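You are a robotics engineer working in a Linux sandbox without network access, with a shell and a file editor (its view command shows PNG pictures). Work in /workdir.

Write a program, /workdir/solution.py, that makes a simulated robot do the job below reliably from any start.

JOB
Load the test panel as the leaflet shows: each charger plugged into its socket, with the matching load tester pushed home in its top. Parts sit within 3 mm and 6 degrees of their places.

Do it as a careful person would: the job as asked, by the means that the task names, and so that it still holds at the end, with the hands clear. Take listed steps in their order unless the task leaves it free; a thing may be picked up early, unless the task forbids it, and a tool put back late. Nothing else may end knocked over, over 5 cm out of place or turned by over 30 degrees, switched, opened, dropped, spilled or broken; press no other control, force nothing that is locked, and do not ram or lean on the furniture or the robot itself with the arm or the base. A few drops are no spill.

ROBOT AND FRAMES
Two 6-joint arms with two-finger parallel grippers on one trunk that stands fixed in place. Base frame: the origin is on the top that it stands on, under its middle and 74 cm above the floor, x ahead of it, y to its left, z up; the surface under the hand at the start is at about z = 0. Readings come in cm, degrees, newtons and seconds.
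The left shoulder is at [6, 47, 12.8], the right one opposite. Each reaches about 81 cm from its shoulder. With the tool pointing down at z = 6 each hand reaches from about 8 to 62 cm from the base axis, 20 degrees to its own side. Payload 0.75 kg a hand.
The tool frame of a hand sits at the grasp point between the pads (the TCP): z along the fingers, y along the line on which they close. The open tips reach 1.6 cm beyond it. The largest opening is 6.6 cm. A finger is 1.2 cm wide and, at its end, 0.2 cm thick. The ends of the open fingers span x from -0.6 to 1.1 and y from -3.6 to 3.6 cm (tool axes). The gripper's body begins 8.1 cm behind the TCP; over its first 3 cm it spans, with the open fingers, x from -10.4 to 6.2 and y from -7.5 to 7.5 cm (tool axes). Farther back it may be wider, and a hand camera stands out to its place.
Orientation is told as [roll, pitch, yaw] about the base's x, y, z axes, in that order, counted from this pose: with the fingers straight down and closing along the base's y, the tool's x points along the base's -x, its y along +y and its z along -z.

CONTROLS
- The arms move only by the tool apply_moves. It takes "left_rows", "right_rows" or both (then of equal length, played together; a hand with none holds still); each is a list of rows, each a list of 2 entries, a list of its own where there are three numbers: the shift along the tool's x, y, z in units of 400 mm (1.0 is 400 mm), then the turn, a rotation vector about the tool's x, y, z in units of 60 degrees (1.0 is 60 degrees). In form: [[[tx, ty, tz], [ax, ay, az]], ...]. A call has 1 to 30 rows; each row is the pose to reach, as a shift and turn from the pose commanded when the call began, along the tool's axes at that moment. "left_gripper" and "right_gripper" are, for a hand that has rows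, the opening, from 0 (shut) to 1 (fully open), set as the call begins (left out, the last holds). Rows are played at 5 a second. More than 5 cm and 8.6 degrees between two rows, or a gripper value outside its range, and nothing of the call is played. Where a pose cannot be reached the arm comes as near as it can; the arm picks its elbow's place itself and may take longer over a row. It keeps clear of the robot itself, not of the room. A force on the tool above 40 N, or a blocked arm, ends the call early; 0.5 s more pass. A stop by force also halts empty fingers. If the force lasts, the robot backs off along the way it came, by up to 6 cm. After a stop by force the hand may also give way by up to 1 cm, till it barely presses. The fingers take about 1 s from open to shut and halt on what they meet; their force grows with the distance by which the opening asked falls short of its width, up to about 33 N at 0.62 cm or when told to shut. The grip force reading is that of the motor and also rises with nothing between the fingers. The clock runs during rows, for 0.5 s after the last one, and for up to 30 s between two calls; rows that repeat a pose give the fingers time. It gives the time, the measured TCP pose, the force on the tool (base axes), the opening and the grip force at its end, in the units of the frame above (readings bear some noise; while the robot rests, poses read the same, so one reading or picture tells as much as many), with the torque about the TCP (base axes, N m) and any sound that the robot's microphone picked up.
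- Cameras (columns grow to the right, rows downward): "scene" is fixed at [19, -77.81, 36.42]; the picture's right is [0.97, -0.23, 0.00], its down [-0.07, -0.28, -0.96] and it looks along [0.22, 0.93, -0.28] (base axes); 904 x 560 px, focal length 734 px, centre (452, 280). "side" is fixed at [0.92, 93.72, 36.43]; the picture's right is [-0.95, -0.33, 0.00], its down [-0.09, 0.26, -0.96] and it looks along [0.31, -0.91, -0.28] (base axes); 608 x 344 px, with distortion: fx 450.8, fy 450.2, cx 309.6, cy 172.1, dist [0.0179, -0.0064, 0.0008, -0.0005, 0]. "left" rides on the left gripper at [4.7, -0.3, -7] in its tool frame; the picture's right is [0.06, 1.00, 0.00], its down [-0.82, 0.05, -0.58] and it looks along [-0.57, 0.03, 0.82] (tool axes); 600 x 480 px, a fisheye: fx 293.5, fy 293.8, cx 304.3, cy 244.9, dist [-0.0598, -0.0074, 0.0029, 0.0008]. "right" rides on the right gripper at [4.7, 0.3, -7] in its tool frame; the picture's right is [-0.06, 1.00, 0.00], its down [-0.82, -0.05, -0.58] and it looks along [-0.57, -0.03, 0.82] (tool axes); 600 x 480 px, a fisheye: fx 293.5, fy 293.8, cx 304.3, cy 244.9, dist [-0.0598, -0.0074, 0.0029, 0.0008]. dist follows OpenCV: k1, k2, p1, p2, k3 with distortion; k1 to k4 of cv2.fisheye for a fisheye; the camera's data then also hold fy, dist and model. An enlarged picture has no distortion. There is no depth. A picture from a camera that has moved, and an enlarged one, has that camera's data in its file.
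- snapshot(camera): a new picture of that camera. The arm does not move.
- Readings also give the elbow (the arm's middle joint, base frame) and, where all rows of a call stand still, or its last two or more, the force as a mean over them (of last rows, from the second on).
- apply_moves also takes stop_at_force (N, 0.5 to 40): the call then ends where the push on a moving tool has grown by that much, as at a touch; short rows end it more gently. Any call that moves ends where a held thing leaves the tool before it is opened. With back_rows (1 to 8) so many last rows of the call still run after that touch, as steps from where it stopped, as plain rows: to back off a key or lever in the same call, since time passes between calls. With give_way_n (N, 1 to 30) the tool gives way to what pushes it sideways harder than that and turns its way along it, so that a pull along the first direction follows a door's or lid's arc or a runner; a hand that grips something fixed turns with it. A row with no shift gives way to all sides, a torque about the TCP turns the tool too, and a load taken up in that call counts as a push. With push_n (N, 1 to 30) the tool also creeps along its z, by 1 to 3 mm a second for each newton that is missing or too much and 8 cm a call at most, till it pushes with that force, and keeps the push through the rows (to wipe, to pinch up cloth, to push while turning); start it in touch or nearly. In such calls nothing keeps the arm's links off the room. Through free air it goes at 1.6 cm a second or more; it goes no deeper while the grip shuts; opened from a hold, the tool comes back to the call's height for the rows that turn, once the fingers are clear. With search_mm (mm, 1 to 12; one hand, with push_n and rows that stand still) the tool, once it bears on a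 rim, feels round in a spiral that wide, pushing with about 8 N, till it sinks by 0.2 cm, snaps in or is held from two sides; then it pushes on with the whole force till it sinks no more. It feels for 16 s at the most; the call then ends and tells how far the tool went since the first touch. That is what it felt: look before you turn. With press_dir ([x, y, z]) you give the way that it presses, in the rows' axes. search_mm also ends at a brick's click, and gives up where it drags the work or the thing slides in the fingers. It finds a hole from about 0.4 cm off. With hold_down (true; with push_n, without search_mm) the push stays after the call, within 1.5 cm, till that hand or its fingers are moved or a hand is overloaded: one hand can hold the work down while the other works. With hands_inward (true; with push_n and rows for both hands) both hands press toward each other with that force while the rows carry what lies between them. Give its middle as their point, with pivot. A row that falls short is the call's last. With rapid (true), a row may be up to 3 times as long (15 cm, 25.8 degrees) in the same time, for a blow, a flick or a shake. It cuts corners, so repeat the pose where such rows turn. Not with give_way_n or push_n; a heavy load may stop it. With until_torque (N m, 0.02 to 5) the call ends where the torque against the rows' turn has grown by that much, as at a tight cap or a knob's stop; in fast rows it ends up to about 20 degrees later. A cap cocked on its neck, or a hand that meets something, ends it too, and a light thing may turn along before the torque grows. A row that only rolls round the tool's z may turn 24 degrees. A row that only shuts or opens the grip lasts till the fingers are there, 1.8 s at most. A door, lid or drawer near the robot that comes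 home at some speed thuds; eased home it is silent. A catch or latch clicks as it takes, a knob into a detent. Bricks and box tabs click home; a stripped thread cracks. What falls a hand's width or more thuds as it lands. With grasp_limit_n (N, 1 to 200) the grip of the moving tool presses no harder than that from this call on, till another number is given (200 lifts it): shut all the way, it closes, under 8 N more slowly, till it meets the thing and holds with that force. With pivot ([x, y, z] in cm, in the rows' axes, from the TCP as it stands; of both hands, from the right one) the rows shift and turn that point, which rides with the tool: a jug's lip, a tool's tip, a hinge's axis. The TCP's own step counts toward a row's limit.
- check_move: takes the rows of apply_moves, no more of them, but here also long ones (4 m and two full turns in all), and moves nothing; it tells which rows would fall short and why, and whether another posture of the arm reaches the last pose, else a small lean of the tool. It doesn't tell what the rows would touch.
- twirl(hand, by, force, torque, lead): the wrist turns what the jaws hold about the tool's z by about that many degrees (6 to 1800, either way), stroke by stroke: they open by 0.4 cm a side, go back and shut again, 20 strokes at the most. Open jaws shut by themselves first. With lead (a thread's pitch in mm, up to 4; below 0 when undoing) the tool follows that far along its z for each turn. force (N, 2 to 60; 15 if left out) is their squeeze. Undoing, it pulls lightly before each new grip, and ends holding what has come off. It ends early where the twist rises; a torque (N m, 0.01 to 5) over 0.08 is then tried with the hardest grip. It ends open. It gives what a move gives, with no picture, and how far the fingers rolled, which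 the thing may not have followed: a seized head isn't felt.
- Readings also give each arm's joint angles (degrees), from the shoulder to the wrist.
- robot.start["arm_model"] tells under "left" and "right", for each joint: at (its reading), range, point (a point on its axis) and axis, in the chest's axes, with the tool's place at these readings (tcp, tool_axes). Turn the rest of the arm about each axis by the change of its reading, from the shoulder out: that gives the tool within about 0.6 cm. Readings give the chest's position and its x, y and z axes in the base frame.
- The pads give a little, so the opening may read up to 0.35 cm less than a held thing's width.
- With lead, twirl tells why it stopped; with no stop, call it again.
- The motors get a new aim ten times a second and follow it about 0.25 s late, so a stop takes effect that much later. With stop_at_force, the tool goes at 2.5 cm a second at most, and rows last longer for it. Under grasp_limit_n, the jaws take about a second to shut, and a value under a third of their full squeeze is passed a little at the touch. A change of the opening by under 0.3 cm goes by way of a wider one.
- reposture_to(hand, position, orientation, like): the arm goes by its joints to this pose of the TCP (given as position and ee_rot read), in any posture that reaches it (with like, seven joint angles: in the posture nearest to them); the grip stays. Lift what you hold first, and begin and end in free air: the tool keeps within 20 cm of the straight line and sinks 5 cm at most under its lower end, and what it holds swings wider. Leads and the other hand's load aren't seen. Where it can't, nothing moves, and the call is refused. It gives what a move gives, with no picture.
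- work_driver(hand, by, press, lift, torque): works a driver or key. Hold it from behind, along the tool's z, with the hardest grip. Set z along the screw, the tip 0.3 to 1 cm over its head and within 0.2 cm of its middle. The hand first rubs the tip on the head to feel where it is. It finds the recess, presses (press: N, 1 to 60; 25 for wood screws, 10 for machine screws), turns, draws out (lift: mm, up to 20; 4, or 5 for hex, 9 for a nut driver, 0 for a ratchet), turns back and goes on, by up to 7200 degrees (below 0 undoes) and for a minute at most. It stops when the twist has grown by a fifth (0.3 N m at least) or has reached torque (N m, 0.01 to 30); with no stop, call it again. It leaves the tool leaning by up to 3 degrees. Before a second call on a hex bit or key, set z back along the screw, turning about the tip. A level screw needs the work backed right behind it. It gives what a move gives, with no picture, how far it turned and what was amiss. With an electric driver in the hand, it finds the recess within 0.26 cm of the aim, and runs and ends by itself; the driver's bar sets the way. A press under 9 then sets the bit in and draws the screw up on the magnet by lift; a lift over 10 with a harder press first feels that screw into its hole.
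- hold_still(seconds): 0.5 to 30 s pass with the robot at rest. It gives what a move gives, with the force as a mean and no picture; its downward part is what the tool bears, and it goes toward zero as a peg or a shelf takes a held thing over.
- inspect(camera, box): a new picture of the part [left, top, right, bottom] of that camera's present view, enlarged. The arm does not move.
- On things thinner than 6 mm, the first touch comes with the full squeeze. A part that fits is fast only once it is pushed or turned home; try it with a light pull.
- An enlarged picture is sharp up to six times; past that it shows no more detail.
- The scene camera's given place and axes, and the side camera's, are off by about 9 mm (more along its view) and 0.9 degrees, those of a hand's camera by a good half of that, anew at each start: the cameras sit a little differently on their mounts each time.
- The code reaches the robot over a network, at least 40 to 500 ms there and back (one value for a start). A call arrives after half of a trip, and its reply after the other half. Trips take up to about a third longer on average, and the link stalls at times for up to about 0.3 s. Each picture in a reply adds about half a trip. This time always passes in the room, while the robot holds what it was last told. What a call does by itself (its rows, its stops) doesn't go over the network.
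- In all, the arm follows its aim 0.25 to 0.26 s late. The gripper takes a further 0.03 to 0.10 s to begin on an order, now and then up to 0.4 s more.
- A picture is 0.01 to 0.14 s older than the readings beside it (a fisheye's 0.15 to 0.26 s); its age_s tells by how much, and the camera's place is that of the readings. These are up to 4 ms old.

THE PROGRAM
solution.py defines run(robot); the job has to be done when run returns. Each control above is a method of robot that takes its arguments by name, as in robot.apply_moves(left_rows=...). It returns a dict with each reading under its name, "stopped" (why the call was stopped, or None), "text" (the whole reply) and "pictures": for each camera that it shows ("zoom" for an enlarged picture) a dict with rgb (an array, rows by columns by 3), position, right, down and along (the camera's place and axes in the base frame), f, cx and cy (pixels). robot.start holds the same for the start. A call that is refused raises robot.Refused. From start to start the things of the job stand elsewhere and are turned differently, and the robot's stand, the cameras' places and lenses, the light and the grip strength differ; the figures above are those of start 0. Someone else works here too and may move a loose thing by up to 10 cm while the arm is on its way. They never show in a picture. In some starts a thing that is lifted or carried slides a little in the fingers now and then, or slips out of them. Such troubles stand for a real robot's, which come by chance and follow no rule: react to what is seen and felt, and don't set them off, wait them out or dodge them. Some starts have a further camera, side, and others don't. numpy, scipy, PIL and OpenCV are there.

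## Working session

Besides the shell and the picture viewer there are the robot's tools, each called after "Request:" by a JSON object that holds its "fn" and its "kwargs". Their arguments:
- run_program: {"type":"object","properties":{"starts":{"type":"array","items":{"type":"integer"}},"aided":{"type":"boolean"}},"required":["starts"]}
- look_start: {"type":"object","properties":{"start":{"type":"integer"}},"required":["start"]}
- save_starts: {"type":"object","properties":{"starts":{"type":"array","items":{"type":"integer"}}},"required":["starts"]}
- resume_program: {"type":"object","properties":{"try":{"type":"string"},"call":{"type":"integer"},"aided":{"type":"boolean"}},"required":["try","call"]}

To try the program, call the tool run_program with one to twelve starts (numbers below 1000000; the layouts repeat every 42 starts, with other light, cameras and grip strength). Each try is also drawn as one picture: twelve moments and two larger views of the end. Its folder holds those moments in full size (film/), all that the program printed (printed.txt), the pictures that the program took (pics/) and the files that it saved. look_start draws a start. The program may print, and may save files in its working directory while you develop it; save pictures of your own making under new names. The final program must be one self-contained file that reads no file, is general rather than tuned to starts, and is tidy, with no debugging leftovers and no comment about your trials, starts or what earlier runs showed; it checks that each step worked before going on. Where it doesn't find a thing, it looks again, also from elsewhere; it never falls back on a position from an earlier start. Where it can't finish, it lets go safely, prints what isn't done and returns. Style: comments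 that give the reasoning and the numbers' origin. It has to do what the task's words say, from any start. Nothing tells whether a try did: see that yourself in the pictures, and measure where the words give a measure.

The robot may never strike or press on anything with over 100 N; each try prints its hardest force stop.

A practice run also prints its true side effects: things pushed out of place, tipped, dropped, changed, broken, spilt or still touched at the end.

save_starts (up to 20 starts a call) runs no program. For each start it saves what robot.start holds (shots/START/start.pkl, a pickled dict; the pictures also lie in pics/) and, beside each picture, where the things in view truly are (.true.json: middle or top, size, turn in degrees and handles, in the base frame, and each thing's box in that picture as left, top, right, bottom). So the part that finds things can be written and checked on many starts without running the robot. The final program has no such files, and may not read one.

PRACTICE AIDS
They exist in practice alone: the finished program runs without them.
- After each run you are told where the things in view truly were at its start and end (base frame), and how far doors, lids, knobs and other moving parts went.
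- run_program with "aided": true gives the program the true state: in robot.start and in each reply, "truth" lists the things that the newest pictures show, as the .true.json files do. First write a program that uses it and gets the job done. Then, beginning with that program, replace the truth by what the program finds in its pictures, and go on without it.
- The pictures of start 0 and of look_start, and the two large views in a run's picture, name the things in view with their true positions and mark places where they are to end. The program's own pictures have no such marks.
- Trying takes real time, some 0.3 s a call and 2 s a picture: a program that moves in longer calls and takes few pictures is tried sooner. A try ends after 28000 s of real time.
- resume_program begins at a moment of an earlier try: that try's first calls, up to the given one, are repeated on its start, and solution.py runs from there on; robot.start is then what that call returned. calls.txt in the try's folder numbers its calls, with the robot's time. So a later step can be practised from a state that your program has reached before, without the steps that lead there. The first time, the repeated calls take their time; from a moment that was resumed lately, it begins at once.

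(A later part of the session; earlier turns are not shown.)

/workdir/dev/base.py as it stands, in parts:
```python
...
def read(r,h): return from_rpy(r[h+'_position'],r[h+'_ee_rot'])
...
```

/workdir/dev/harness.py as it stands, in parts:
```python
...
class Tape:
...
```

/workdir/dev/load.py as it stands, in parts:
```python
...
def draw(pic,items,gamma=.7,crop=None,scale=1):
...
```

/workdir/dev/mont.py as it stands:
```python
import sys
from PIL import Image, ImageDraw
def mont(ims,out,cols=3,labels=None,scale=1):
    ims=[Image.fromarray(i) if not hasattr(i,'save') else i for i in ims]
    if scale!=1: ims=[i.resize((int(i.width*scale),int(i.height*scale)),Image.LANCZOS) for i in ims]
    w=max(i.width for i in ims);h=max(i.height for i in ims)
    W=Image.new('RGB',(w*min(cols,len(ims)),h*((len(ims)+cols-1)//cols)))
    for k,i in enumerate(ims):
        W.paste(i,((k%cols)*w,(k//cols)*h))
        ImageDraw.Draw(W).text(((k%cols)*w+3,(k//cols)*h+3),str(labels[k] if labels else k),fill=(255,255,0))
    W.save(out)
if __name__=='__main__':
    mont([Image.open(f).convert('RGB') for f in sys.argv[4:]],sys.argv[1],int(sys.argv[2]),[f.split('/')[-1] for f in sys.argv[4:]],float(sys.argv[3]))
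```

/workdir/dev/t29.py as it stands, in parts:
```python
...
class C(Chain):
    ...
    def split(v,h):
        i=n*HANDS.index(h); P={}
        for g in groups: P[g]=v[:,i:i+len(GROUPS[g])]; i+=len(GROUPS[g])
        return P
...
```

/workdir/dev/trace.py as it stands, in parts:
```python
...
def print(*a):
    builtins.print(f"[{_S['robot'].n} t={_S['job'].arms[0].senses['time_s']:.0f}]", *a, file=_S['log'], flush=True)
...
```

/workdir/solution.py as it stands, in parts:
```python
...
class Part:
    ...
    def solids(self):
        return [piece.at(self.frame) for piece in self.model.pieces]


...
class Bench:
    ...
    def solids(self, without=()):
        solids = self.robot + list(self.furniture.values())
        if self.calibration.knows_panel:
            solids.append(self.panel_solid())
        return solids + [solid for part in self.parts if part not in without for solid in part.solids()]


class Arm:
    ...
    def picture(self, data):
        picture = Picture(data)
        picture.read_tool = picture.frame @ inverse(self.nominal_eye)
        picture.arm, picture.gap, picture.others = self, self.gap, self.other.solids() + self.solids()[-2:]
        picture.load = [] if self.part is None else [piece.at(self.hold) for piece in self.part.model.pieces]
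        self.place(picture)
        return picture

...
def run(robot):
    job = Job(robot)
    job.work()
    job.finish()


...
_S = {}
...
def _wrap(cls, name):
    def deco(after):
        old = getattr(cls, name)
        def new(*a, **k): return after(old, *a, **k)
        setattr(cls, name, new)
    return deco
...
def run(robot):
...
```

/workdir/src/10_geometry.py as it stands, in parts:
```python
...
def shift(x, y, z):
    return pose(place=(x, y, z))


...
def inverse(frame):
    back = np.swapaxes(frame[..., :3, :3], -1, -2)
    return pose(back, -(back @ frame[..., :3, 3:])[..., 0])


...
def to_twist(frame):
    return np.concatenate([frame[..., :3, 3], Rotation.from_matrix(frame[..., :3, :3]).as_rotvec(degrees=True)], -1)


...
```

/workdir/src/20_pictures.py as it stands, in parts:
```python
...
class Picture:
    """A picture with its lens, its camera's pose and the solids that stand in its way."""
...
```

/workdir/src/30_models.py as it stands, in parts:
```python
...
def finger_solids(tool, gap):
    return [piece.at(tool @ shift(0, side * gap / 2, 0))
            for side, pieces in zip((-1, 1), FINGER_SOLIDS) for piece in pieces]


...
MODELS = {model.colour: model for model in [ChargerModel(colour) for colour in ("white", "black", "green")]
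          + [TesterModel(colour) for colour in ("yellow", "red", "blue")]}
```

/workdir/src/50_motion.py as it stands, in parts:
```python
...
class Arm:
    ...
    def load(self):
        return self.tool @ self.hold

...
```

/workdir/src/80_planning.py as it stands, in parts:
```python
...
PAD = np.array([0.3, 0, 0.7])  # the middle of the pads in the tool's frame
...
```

```bash
cd /workdir; cat > dev/sum.py <<'EOF'
import sys,re,glob
for d in sorted(glob.glob(f'/workdir/runs/{sys.argv[1]}*')):
    print('==',d.split('/')[-1]); cur=''
    for l in open(d+'/log.txt'):
        l=l.rstrip(); m=re.match(r'\[(\d+) t=\d+\] +(.*)',l)
        if not m: print(l); continue
        n,t=m[1],m[2]
        if t.startswith('PLAN'):
            if cur: print(cur)
            w=t.split(); g=re.search(r'cost (\S+) w (\S+) tilt (\S+) cam (\w)',t); cur=f'{n} {w[1][:3]} {w[2][0]} {w[3][0].upper()} {w[4]} c{g[1]} w{g[2]} {g[3]}{g[4]}'
        elif t.startswith('PUSH'):
            w=t.split(); z=re.findall(r'\[([^\]]*)\]',t); cur+=f" | {w[2]}:{'S' if w[3]=='SNAP' else 'no'} {z[2].split()[2]} {w[-1]}"
        elif t.startswith('close'):
            g=re.search(r'moved \[ *(\S+) +(\S+) *\] merit (\S+) lead (\S+)',t)
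            if float(g[3])<.5 or float(g[4])<1 or float(g[1])>.7: cur+=f' | close! {t[6:12]} {g[1]} {g[2]} m{g[3]} l{g[4]}'
        elif t.startswith('glance'):
            if 'NONE' in t or float(t.split()[2])<.5: cur+=' | glance '+t.split()[2]+(' NONE' if 'NONE' in t else '')
        elif t.startswith('load'):
            z=re.findall(r'\[([^\]]*)\]',t); a=[abs(float(x)) for x in z[0].split()]; b=[abs(float(x)) for x in z[1].split()]
            if max(a)>.5 or max(b)>6 or float(t.split()[2].split('/')[1])<.5: cur+=f' | load {t.split()[2]} {max(a)} {max(b)}'
        elif t.startswith('picked'): pass
        elif t.startswith('slide'): cur+=f' | miss {t.split()[2]}/{t.split()[4]}'
        elif t.startswith('parts'): print(cur+'\n'*bool(cur)+n,t[:14]); cur=''
        else: cur+=f' | {n} '+t[:130]
    print(cur)
EOF
python3 dev/sum.py 019
```

```text
== 019_start19
55 parts True 23 
59 gre c L seat c4.5 w4.4 49>42t | 4:S -0.2 5s
83 bla c L rest c2.5 w4.4 21>24t
104 bla c L seat c1.9 w4.4 78>12t | 4:S -0.18 4s
128 whi c L seat c5.3 w4.4 48>42u | 4:S -0.09 4s
151 bla c L rest c2.0 w4.4 4>6t
174 bla c L seat c1.9 w4.4 77>12t | 4:S -0.25 4s
200 whi c L rest c1.6 w4.4 2>0t
221 whi c L seat c1.6 w4.4 77>12t | 4:S -0.15 4s
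245 gre c L seat c6.7 w4.4 31>60u | miss 0.10/3 | 4:S 0.01 3s
271 yel t R seat c3.4 w1.3 48>48t | 4:S -0.08 4s
294 red t R seat c1.9 w1.3 24>24t | 4:no 0.69 18s | 6:S -0.09 6s
328 blu t R seat c1.0 w1.3 12>12t | 4:S 0.03 5s
352 blu t R seat c2.3 w1.3 30>30t | glance 0.36 | 4:S -0.02 6s
377 yel t R seat c1.2 w1.3 18>18u | 4:S -0.01 3s
401 red t R seat c0.7 w2.2 2>0t | 4:S -0.06 3s | 422 The panel is loaded. | 422 cpu 87 panel [33.12  6.04 -0.04]
== 019_start27
54 parts True 27 
59 gre c L rest c2.9 w4.4 1>0t
82 gre c R seat c2.6 w4.4 72>18t | 4:S -0.3 4s
107 bla c L seat c5.5 w4.4 46>48u | miss 0.19/3 | 4:S -0.12 8s
132 whi c L rest c1.6 w4.4 4>6t
154 whi c R seat c2.7 w4.4 66>24t | 4:S -0.1 5s
177 bla c R rest c1.9 w4.4 6>6t
198 bla c R seat c2.6 w4.4 72>18t | 4:S -0.23 4s
223 whi c L rest c2.5 w5.0 1>2t
245 whi c R seat c2.5 w4.4 72>18t | 4:S -0.11 4s
269 gre c L rest c2.4 w5.0 2>0t
292 gre c L seat c2.5 w4.4 75>18t | load 0.59/0.60 0.38 22.3 | 306 Setback: the green charger has slid too far in the fingers | 308 Setback: the green charger has slid too far in the fingers | 310 Setback: the green charger has slid too far in the fingers | 312 Setback: the green charger has slid too far in the fingers | 314 Setback: the green charger has slid too far in the fingers | 316 Setback: the green charger has slid too far in the fingers | 318 Setback: the green charger has slid too far in the fingers | load 0.58/0.60 0.41 20.9
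335 gre c L seat c3.1 w4.4 62>30u | miss 0.16/3 | 4:S -0.18 7s
364 yel t R seat c0.9 w1.3 6>6u | 4:S 0.04 7s
389 red t R seat c0.7 w1.3 0>0t | 4:S -0.03 4s
412 blu t R seat c0.7 w1.3 2>0t | 4:S 0.01 4s
435 blu t R seat c0.8 w1.3 7>6u | 4:S 0. 4s
458 yel t R seat c0.8 w2.2 6>6t | 4:S 0. 4s
481 red t R seat c0.6 w2.2 4>6t | 4:S -0. 4s | 501 The panel is loaded. | 501 cpu 115 panel [27.75 -8.94  0.05]
== 019_start42
63 parts True 32 
67 gre c L seat c5.5 w4.4 43>48u | 4:S -0.09 5s
95 bla c L seat c0.9 w4.4 3>12t | 4:S -0.19 4s
121 whi c L seat c6.8 w4.4 37>54t | 4:S -0.18 5s
145 bla c L rest c1.9 w4.4 5>6t
169 bla c R seat c2.7 w4.4 70>24t | load 0.56/0.66 0.46 19.0 | 4:no 0.88 18s | plain:no 0.72 2s | rock:no -1.95 4s | 194 stop: stopped in row 1 (right hand): the force on the tool passed its limit at 52 N (the readings are from after the stop); the co | 195 Setback: the black charger is not home yet | close! black  1.13 87.33 m0.70 l2.5
199 bla c R seat c1.9 w4.4 72>18t | 4:S -0.2 4s
224 whi c L seat c6.1 w4.4 55>36t | 230 stop: row 1 (row 1: the arm would meet the robot's body; short by 0.3 cm and 0.0 degrees) | 232 Setback: the left arm was stopped: row 1 (row 1: the arm would meet the robot's body; short by 0.3 cm and 0.0 degrees)
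236 whi c L seat c7.5 w4.4 43>48u | 4:S -0.06 4s
261 gre c L seat c5.6 w4.4 38>54t | 4:S -0.18 4s
287 yel t R seat c2.3 w1.3 35>36t | miss 0.06/3 | 4:S 0.03 10s
313 red t R seat c1.2 w1.3 18>18t | 4:S 0.04 5s
336 blu t R seat c0.7 w2.2 5>6t | 4:S 0.04 3s
359 blu t R seat c1.6 w1.3 24>24u | 4:S 0.01 4s
382 yel t R seat c0.8 w1.3 6>6u | 4:S 0.02 4s
405 red t R seat c0.7 w2.2 0>0t | 4:S -0.05 4s | 429 The panel is loaded. | 429 cpu 102 panel [32.92  1.44  0.32]
== 019_start82
56 parts True 42 
61 gre c L seat c4.6 w4.4 43>48u | 4:S -0.19 9s
85 bla c L rest c1.8 w4.4 4>0t
106 bla c L seat c2.5 w4.4 72>18t | 4:S -0.3 6s
130 whi c L seat c4.4 w4.4 49>42t | glance 0.09 NONE | 133 Setback: the white charger is no longer where it was | close! white  0.84 11.59 m0.00 l-6.5 | 137 Setback: the white charger is not where it was
160 parts True 49 
165 whi c L seat c4.8 w4.4 44>48u | 4:no 0.11 4s | load 0.41/0.44 0.03 2.1 | plain:no 0.06 2s | 184 stop: stopped in row 4 (left hand): the force on the tool passed its limit at 40 N (the readings are from after the stop); the com | rock:no -0.05 1s | 186 Setback: the white charger is not home yet
190 whi c L seat c0.5 w4.4 6>6u | plain:S -0.32 2s
206 bla c L rest c1.8 w4.4 2>0t
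227 bla c L seat c2.4 w4.4 78>12t | 4:S -0.33 9s
251 whi c L seat c7.0 w4.4 50>42t | 253 stop: row 10 (row 10: the arm would meet the robot's body; short by 0.4 cm and 3.0 degrees) | 253 Setback: the left arm was stopped: row 10 (row 10: the arm would meet the robot's body; short by 0.4 cm and 3.0 degrees)
257 whi c L seat c8.9 w4.4 45>48u | 261 stop: row 2 (row 2: the arm would meet the robot's body; short by 0.4 cm and 0.0 degrees) | 263 Setback: the left arm was stopped: row 2 (row 2: the arm would meet the robot's body; short by 0.4 cm and 0.0 degrees)
267 gre c L rest c1.8 w4.4 5>6t
288 gre c L seat c2.3 w4.4 78>12t | 4:S -0.31 4s
313 whi c L seat c9.0 w4.4 50>42t | 315 stop: row 10 (row 10: the arm would meet the robot's body; short by 0.4 cm and 3.0 degrees) | 315 Setback: the left arm was stopped: row 10 (row 10: the arm would meet the robot's body; short by 0.4 cm and 3.0 degrees)
319 whi c L seat c10.8 w4.4 56>36t | glance 0.71 NONE | 322 Setback: the white charger is no longer where it was
327 whi c L seat c10.9 w4.4 45>48u | 331 stop: row 3 (row 3: the arm would meet the robot's body; short by 0.8 cm and 0.0 degrees) | 333 Setback: the left arm was stopped: row 3 (row 3: the arm would meet the robot's body; short by 0.8 cm and 0.0 degrees)
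337 whi c L rest c6.1 w4.4 14>0t | 342 stop: row 2 (row 2: the arm would meet the robot's body; short by 0.8 cm and 0.0 degrees) | 344 Setback: the left arm was stopped: row 2 (row 2: the arm would meet the robot's body; short by 0.8 cm and 0.0 degrees)
348 whi c L seat c12.3 w4.4 38>54t | 350 stop: row 9 (row 9: the arm would meet the robot's body; short by 0.4 cm and 4.0 degrees) | 350 Setback: the left arm was stopped: row 9 (row 9: the arm would meet the robot's body; short by 0.4 cm and 4.0 degrees)
354 whi c L seat c12.9 w4.4 45>48u | 358 stop: row 2 (row 2: the arm would meet the robot's body; short by 0.6 cm and 0.0 degrees) | 360 Setback: the left arm was stopped: row 2 (row 2: the arm would meet the robot's body; short by 0.6 cm and 0.0 degrees)
364 whi c L rest c7.7 w4.4 22>18t
385 whi c L seat c2.0 w4.4 78>12t | 4:S -0.21 3s
410 yel t R seat c5.2 w1.3 60>60u | miss 0.33/3 | 4:S -0.15 5s
435 red t L seat c1.7 w1.3 24>24u | 4:S 0.01 4s
461 blu t R seat c1.4 w1.3 18>18t | 4:S -0.08 7s
484 blu t L seat c2.9 w1.3 36>36u | miss 0.52/3 | 4:S 0.01 4s
512 yel t R seat c1.9 w1.3 24>24t | 4:S -0.11 6s
537 red t R seat c1.0 w1.3 12>12u | 4:S -0.09 5s | 557 The panel is loaded. | 557 cpu 168 panel [33.24 10.75 -0.27]
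```

```bash
cd /workdir; grep -A14 "^\[292" runs/019_start27/log.txt | cut -c1-170; grep -A8 "^\[318" runs/019_start27/log.txt | cut -c1-170;  grep -A16 "^\[169" runs/019_start42/log.txt | cut -c1-200; grep -A12 "^\[294" runs/019_start19/log.txt | cut -c1-200;  grep -A3 "^\[319" runs/019_start82/log.txt | cut -c1-200; ls runs/019_start27/pics | wc -l; ls runs/019_start27/pics | sed -n 100,104p
```

```text
[292 t=623]  close green charger [23.13 -0.81  6.35] z [-0.7   0.71 -0.05] moved [0.22 3.34] merit 0.74 lead 2.8 from 287
[292 t=623] PLAN green charger left seat [23.2 -0.9  7.5] cost 2.5 w 4.4 tilt 75>18 cam top skew 0
[296 t=635]  glance sup 0.56 n 136 cover [10.26 13.2 ] [ 0.2  -0.14  0.  ] 2.0 
[302 t=643]  picked gap 4.31 off [0.04 0.   0.06]
[305 t=652]  load sup 0.59/0.60 n 160 [-0.38  0.04 -0.28] [  0.7 -22.3  -0.8]
[306 t=652] Setback: the green charger has slid too far in the fingers
[308 t=655]  load sup 0.60/0.60 n 158 [ 0.   -0.   -0.01] [0.1 0.  0.1]
[308 t=655] Setback: the green charger has slid too far in the fingers
[310 t=658]  load sup 0.58/0.60 n 160 [-0.   -0.01  0.  ] [ 0.2 -0.   0.1]
[310 t=658] Setback: the green charger has slid too far in the fingers
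[312 t=660]  load sup 0.59/0.59 n 160 [ 0. -0. -0.] [0.1 0.1 0.1]
[312 t=660] Setback: the green charger has slid too far in the fingers
[314 t=663]  load sup 0.59/0.61 n 158 [ 0.   -0.   -0.01] [0. 0. 0.]
[314 t=663] Setback: the green charger has slid too far in the fingers
[316 t=666]  load sup 0.59/0.60 n 158 [-0.    0.01 -0.  ] [-0.1  0.  -0.1]
[316 t=666] Setback: the green charger has slid too far in the fingers
[318 t=669]  load sup 0.59/0.61 n 158 [-0.    0.    0.01] [-0.  -0.1  0. ]
[318 t=669] Setback: the green charger has slid too far in the fingers
[320 t=672]  load sup 0.58/0.60 n 104 [0.41 0.04 0.01] [-1.2 20.9 -1. ]
[323 t=681]  load sup 0.55/0.56 n 104 [-0.09 -0.02  0.05] [ 0.1 -2.8  0.1]
[335 t=706]  close green charger [23.07 -1.12  6.34] z [-0.68  0.73 -0.04] moved [0.5  2.39] merit 0.71 lead 2.9 from 330
[335 t=706] PLAN green charger left seat [23.2 -0.9  7.5] cost 3.1 w 4.4 tilt 62>30 cam under skew 0
[340 t=719]  glance sup 0.69 n 152 cover [21.86 26.13] [ 0.02 -0.03 -0.16] 0.2 
[345 t=726]  picked gap 4.3 off [ 0.05  0.   -0.  ]
[349 t=737]  load sup 0.66/0.66 n 157 [-0.22  0.06 -0.01] [-0.7  1.  -0.7]
[353 t=741]   slide miss 0.16 after 3 [ 0.06 -0.14 -0.01] [0.5, 2.3, -1.0]
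[169 t=372]  close black charger [28.23  9.36  6.33] z [-0.69 -0.72 -0.07] moved [0.21 3.93] merit 0.67 lead 2.7 from 165
[169 t=372] PLAN black charger right seat [28.5 -6.6  7.5] cost 2.7 w 4.4 tilt 70>24 cam top skew 0
[173 t=384]  glance sup 0.58 n 106 cover [8.3  9.17] [ 0.01  0.23 -0.05] 4.5 
[179 t=391]  picked gap 4.36 off [-0.12  0.    0.02]
[182 t=400]  load sup 0.56/0.66 n 126 [-0.46  0.02 -0.22] [  2.4 -19.    0.4]
[185 t=403]  load sup 0.67/0.67 n 124 [ 0.01  0.   -0.01] [ 0.7 -0.2  0.7]
[190 t=424]  PUSH 26 4 no from [-0.04  0.11  2.18] [ 0.1 -0.2  0.3] to [ 0.33 -0.08  0.88] [ 0.6 -1.1  2. ] 18s
[191 t=424]  load sup 0.70/0.70 n 120 [ 0.12  0.04 -0.37] [ 1.  -1.8 -0.5]
[192 t=426]  PUSH 30 plain no from [ 0.12 -0.1   1.24] [0.9 0.7 3. ] to [0.18 0.02 0.72] [ 2.5 -0.3  3.4] 2s
[193 t=430]  PUSH 30 rock no from [0.18 0.02 0.72] [ 2.5 -0.3  3.4] to [ 0.52  0.2  -1.95] [ 3.1 -2.7  3.8] 4s
[194 t=431]   stop: stopped in row 1 (right hand): the force on the tool passed its limit at 52 N (the readings are from after the stop); the commanded pose is now the me
[195 t=433] Setback: the black charger is not home yet
[199 t=443]  close black charger [29.68 -6.68  6.42] z [-1.   -0.04 -0.  ] moved [ 1.13 87.33] merit 0.70 lead 2.5 from 195
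[199 t=443] PLAN black charger right seat [28.5 -6.6  7.5] cost 1.9 w 4.4 tilt 72>18 cam top skew 0
[202 t=448]  glance sup 0.82 n 106 cover [4.09 4.39] [0.26 0.03 0.02] 0.5 
[207 t=454]  picked gap 4.3 off [0.01 0.   0.02]
[211 t=464]  load sup 0.68/0.68 n 130 [0.08 0.03 0.02] [ 0.8  0.  -0.5]
[216 t=472]  PUSH 26 4 SNAP from [ 0.08 -0.01  2.08] [ 0.   0.1 -0.1] to [ 0.04 -0.01 -0.2 ] [ 0.5 -0.7  0.1] 4s
[294 t=619]  close red tester [ 40.72 -15.1    4.13] z [-0.01  0.    1.  ] moved [0.12 3.58] merit 0.79 lead 3.3 from 290
[294 t=619] PLAN red tester right seat [37.6  6.1 12.6] cost 1.9 w 1.3 tilt 24>24 cam top skew 0
[297 t=626]  glance sup 0.85 n 36 cover [3.82 4.16] [ 0.04 -0.07  0.  ] 0.2 
[302 t=633]  picked gap 1.19 off [-0.04  0.   -0.01]
[305 t=639]  load sup 0.76/0.76 n 100 [-0.1  -0.01  0.15] [ 0.1 -0.2  0.2]
[311 t=664]  PUSH 16 4 no from [ 0.21 -0.07  1.43] [ 0.1 -0.4 -0.2] to [0.19 0.53 0.69] [ 3.8 -2.6 -0.4] 18s
[312 t=664]  load sup 0.80/0.80 n 100 [ 0.03  0.01 -0.03] [-0.3 -0.8 -0.3]
[316 t=670]  load sup 0.78/0.78 n 100 [-0.02  0.01  0.01] [-0.7 -0.1  0. ]
[321 t=680]  PUSH 16 6 SNAP from [0.06 0.02 0.92] [-0.1 -0.  -0.1] to [-0.01 -0.01 -0.09] [ 2.7 -1.2 -0.1] 6s
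[324 t=684]  glance sup 0.86 n 36 cover [3.84 4.2 ] [ 0.08 -0.11  0.01] 0.2 
[328 t=694]  close blue tester [ 40.74 -20.37   4.13] z [-0.01  0.    1.  ] moved [0.07 3.18] merit 0.79 lead 3.0 from 324
[328 t=694] PLAN blue tester right seat [37.6 -1.9 12.6] cost 1.0 w 1.3 tilt 12>12 cam top skew 0
[331 t=700]  glance sup 0.81 n 80 cover [4.51 4.8 ] [ 0.01 -0.04  0.02] 0.4 
[336 t=707]  picked gap 1.18 off [-0.09  0.    0.07]
[319 t=682]  close white charger [21.03 48.07  1.37] z [ 0.08  1.   -0.03] moved [0.03 0.37] merit 0.78 lead 3.0 from 315
[319 t=682] PLAN white charger left seat [28.7 10.8  7.5] cost 10.8 w 4.4 tilt 56>36 cam top skew 2
[322 t=689]  glance sup 0.71 n 160 cover [ 7.93 21.81] [-0.06 -0.11 -0.05] 1.7 NONE
[322 t=689] Setback: the white charger is no longer where it was
[327 t=702]  close white charger [21.03 48.07  1.35] z [ 0.08  1.   -0.03] moved [0.02 0.16] merit 0.77 lead 3.0 from 322
278
172_left.png
181_zoom.json
181_zoom.png
184_zoom.json
184_zoom.png
```

```bash
cd /workdir; cat > dev/dump.py <<'EOF'
# replay a run with its own code and keep the inputs of see_load and glance
import os,sys,pickle,glob
os.environ["OPENBLAS_NUM_THREADS"]="1"
name=sys.argv[1]; d=f'/workdir/runs/{name}'; os.makedirs(f'/workdir/tmp/rep/{name}',exist_ok=True); os.chdir(f'/workdir/tmp/rep/{name}')
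exec(compile(open(d+'/solution.py').read(),'sol','exec'))
loads=[]; glances=[]
@_wrap(Handler,'see_load')
def _(old,s,a):
    h=a.hold.copy(); old(s,a); r=_S['robot']; data=r.old[r.n][2]['pictures']['zoom']; p=a.picture(data)
    loads.append(dict(run=name,n=r.n,data=data,frame=p.frame,tool=p.tool,gap=p.gap,gain=a.gain,colour=a.part.model.colour,before=h,after=a.hold.copy(),part=id(a.part),first=getattr(a,'fresh',False))); a.fresh=False
@_wrap(Handler,'pick')
def _(old,s,p,c): old(s,p,c); c.arm.fresh=True
@_wrap(Scout,'glance')
def _(old,s,a,part):
    f=part.frame.copy(); res=old(s,a,part); r=_S['robot']; data=r.old[r.n][2]['pictures']['zoom']; p=a.picture(data)
    glances.append(dict(run=name,n=r.n,data=data,frame=p.frame,tool=p.tool,gap=p.gap,gain=a.gain,colour=part.model.colour,before=f,after=res,solids=[(x.points,x.planes) for x in s.bench.solids([part])],sil=_S['sil'])); return res
try: run(Tape(None,name,out=None))
except SystemExit as e: builtins.print(e)
pickle.dump(loads,open(f'/workdir/tmp/loads_{name}.pkl','wb')); pickle.dump(glances,open(f'/workdir/tmp/glances_{name}.pkl','wb')); builtins.print(name,len(loads),len(glances))
EOF
ls runs | grep -E "^01[79]" | xargs -P2 -n1 python3 dev/dump.py; du -sh tmp runs; df -h . | tail -1
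```

```text
017_start8 19 29
017_start0 8 31
019_start19 17 27
019_start27 26 30
019_start42 17 27
019_start82 17 35
298M	tmp
1.4G	runs
/dev/vda        252G  3.4G   78G   5% /
```

```bash
cd /workdir; cat > dev/u8.py <<'EOF'
exec(open('/workdir/dev/load.py').read())
def getloads(pat='*'):
    L=[e for f in sorted(glob.glob(f'/workdir/tmp/loads_{pat}.pkl')) for e in pickle.load(open(f,'rb'))]
    for e in L:
        p=Picture(e['data'],e['frame']); p.rgb=(p.raw*e['gain']).astype(np.float32); p.tool=e['tool']; p.gap=e['gap']; p.blockers=finger_solids(p.tool,p.gap); e['pic']=p
    return L
def dev(a,b): return to_twist(shift(*-PAD)@a@inverse(b)@shift(*PAD))
if __name__=='__main__':
    L=getloads(); ims=[]
    for e in L:
        if (e['run'],e['n']) in [('019_start27',305),('019_start42',182),('019_start42',211)] or abs(dev(e['after'],e['before'])[4])>10 and e['run'].startswith('017'):
            m=MODELS[e['colour']]; print(e['run'],e['n'],dev(e['after'],e['before']))
            ims.append(np.vstack([cv2.resize(draw(e['pic'],[(m,e['tool']@h)]),(420,420),interpolation=cv2.INTER_AREA) for h in (e['before'],e['after'])]))
    cv2.imwrite('tmp/a.png',np.hstack(ims[:4])[...,::-1]); print(e['pic'].size)
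EOF
python3 dev/u8.py
```

```text
017_start8 68 [ 0.45  0.07  0.27  0.62 22.96  0.51]
017_start8 71 [ -0.19  -0.02  -0.33   0.86 -17.37   0.18]
019_start27 305 [ -0.38   0.04  -0.28   0.65 -22.32  -0.75]
019_start42 182 [ -0.46   0.02  -0.22   2.36 -18.97   0.38]
019_start42 211 [ 0.08  0.03  0.02  0.77  0.05 -0.52]
[600 600]
```

View /workdir/tmp/a.png

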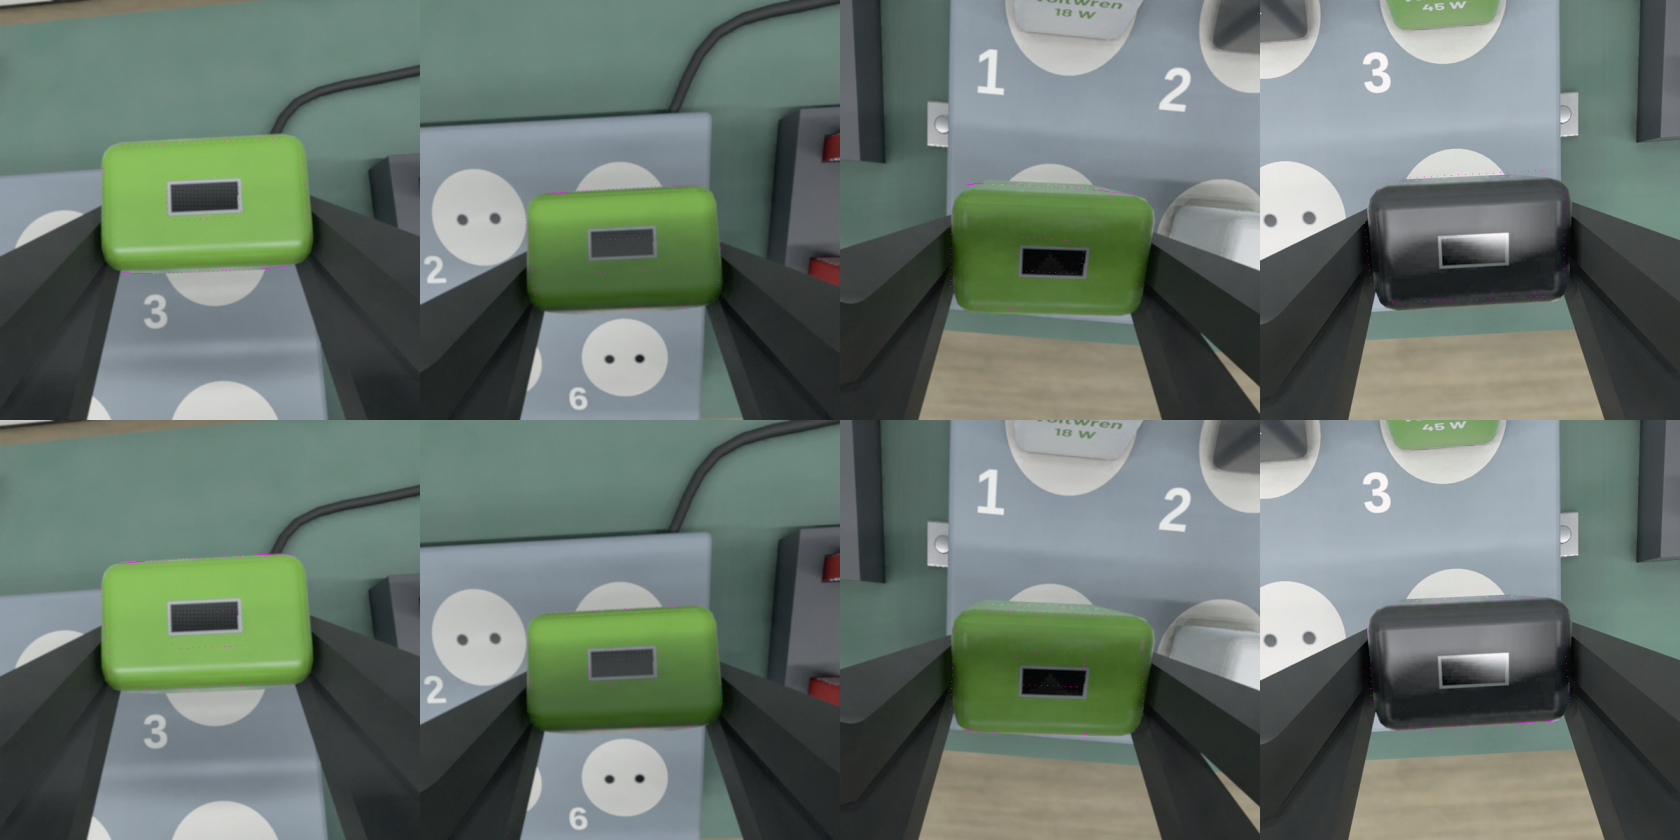

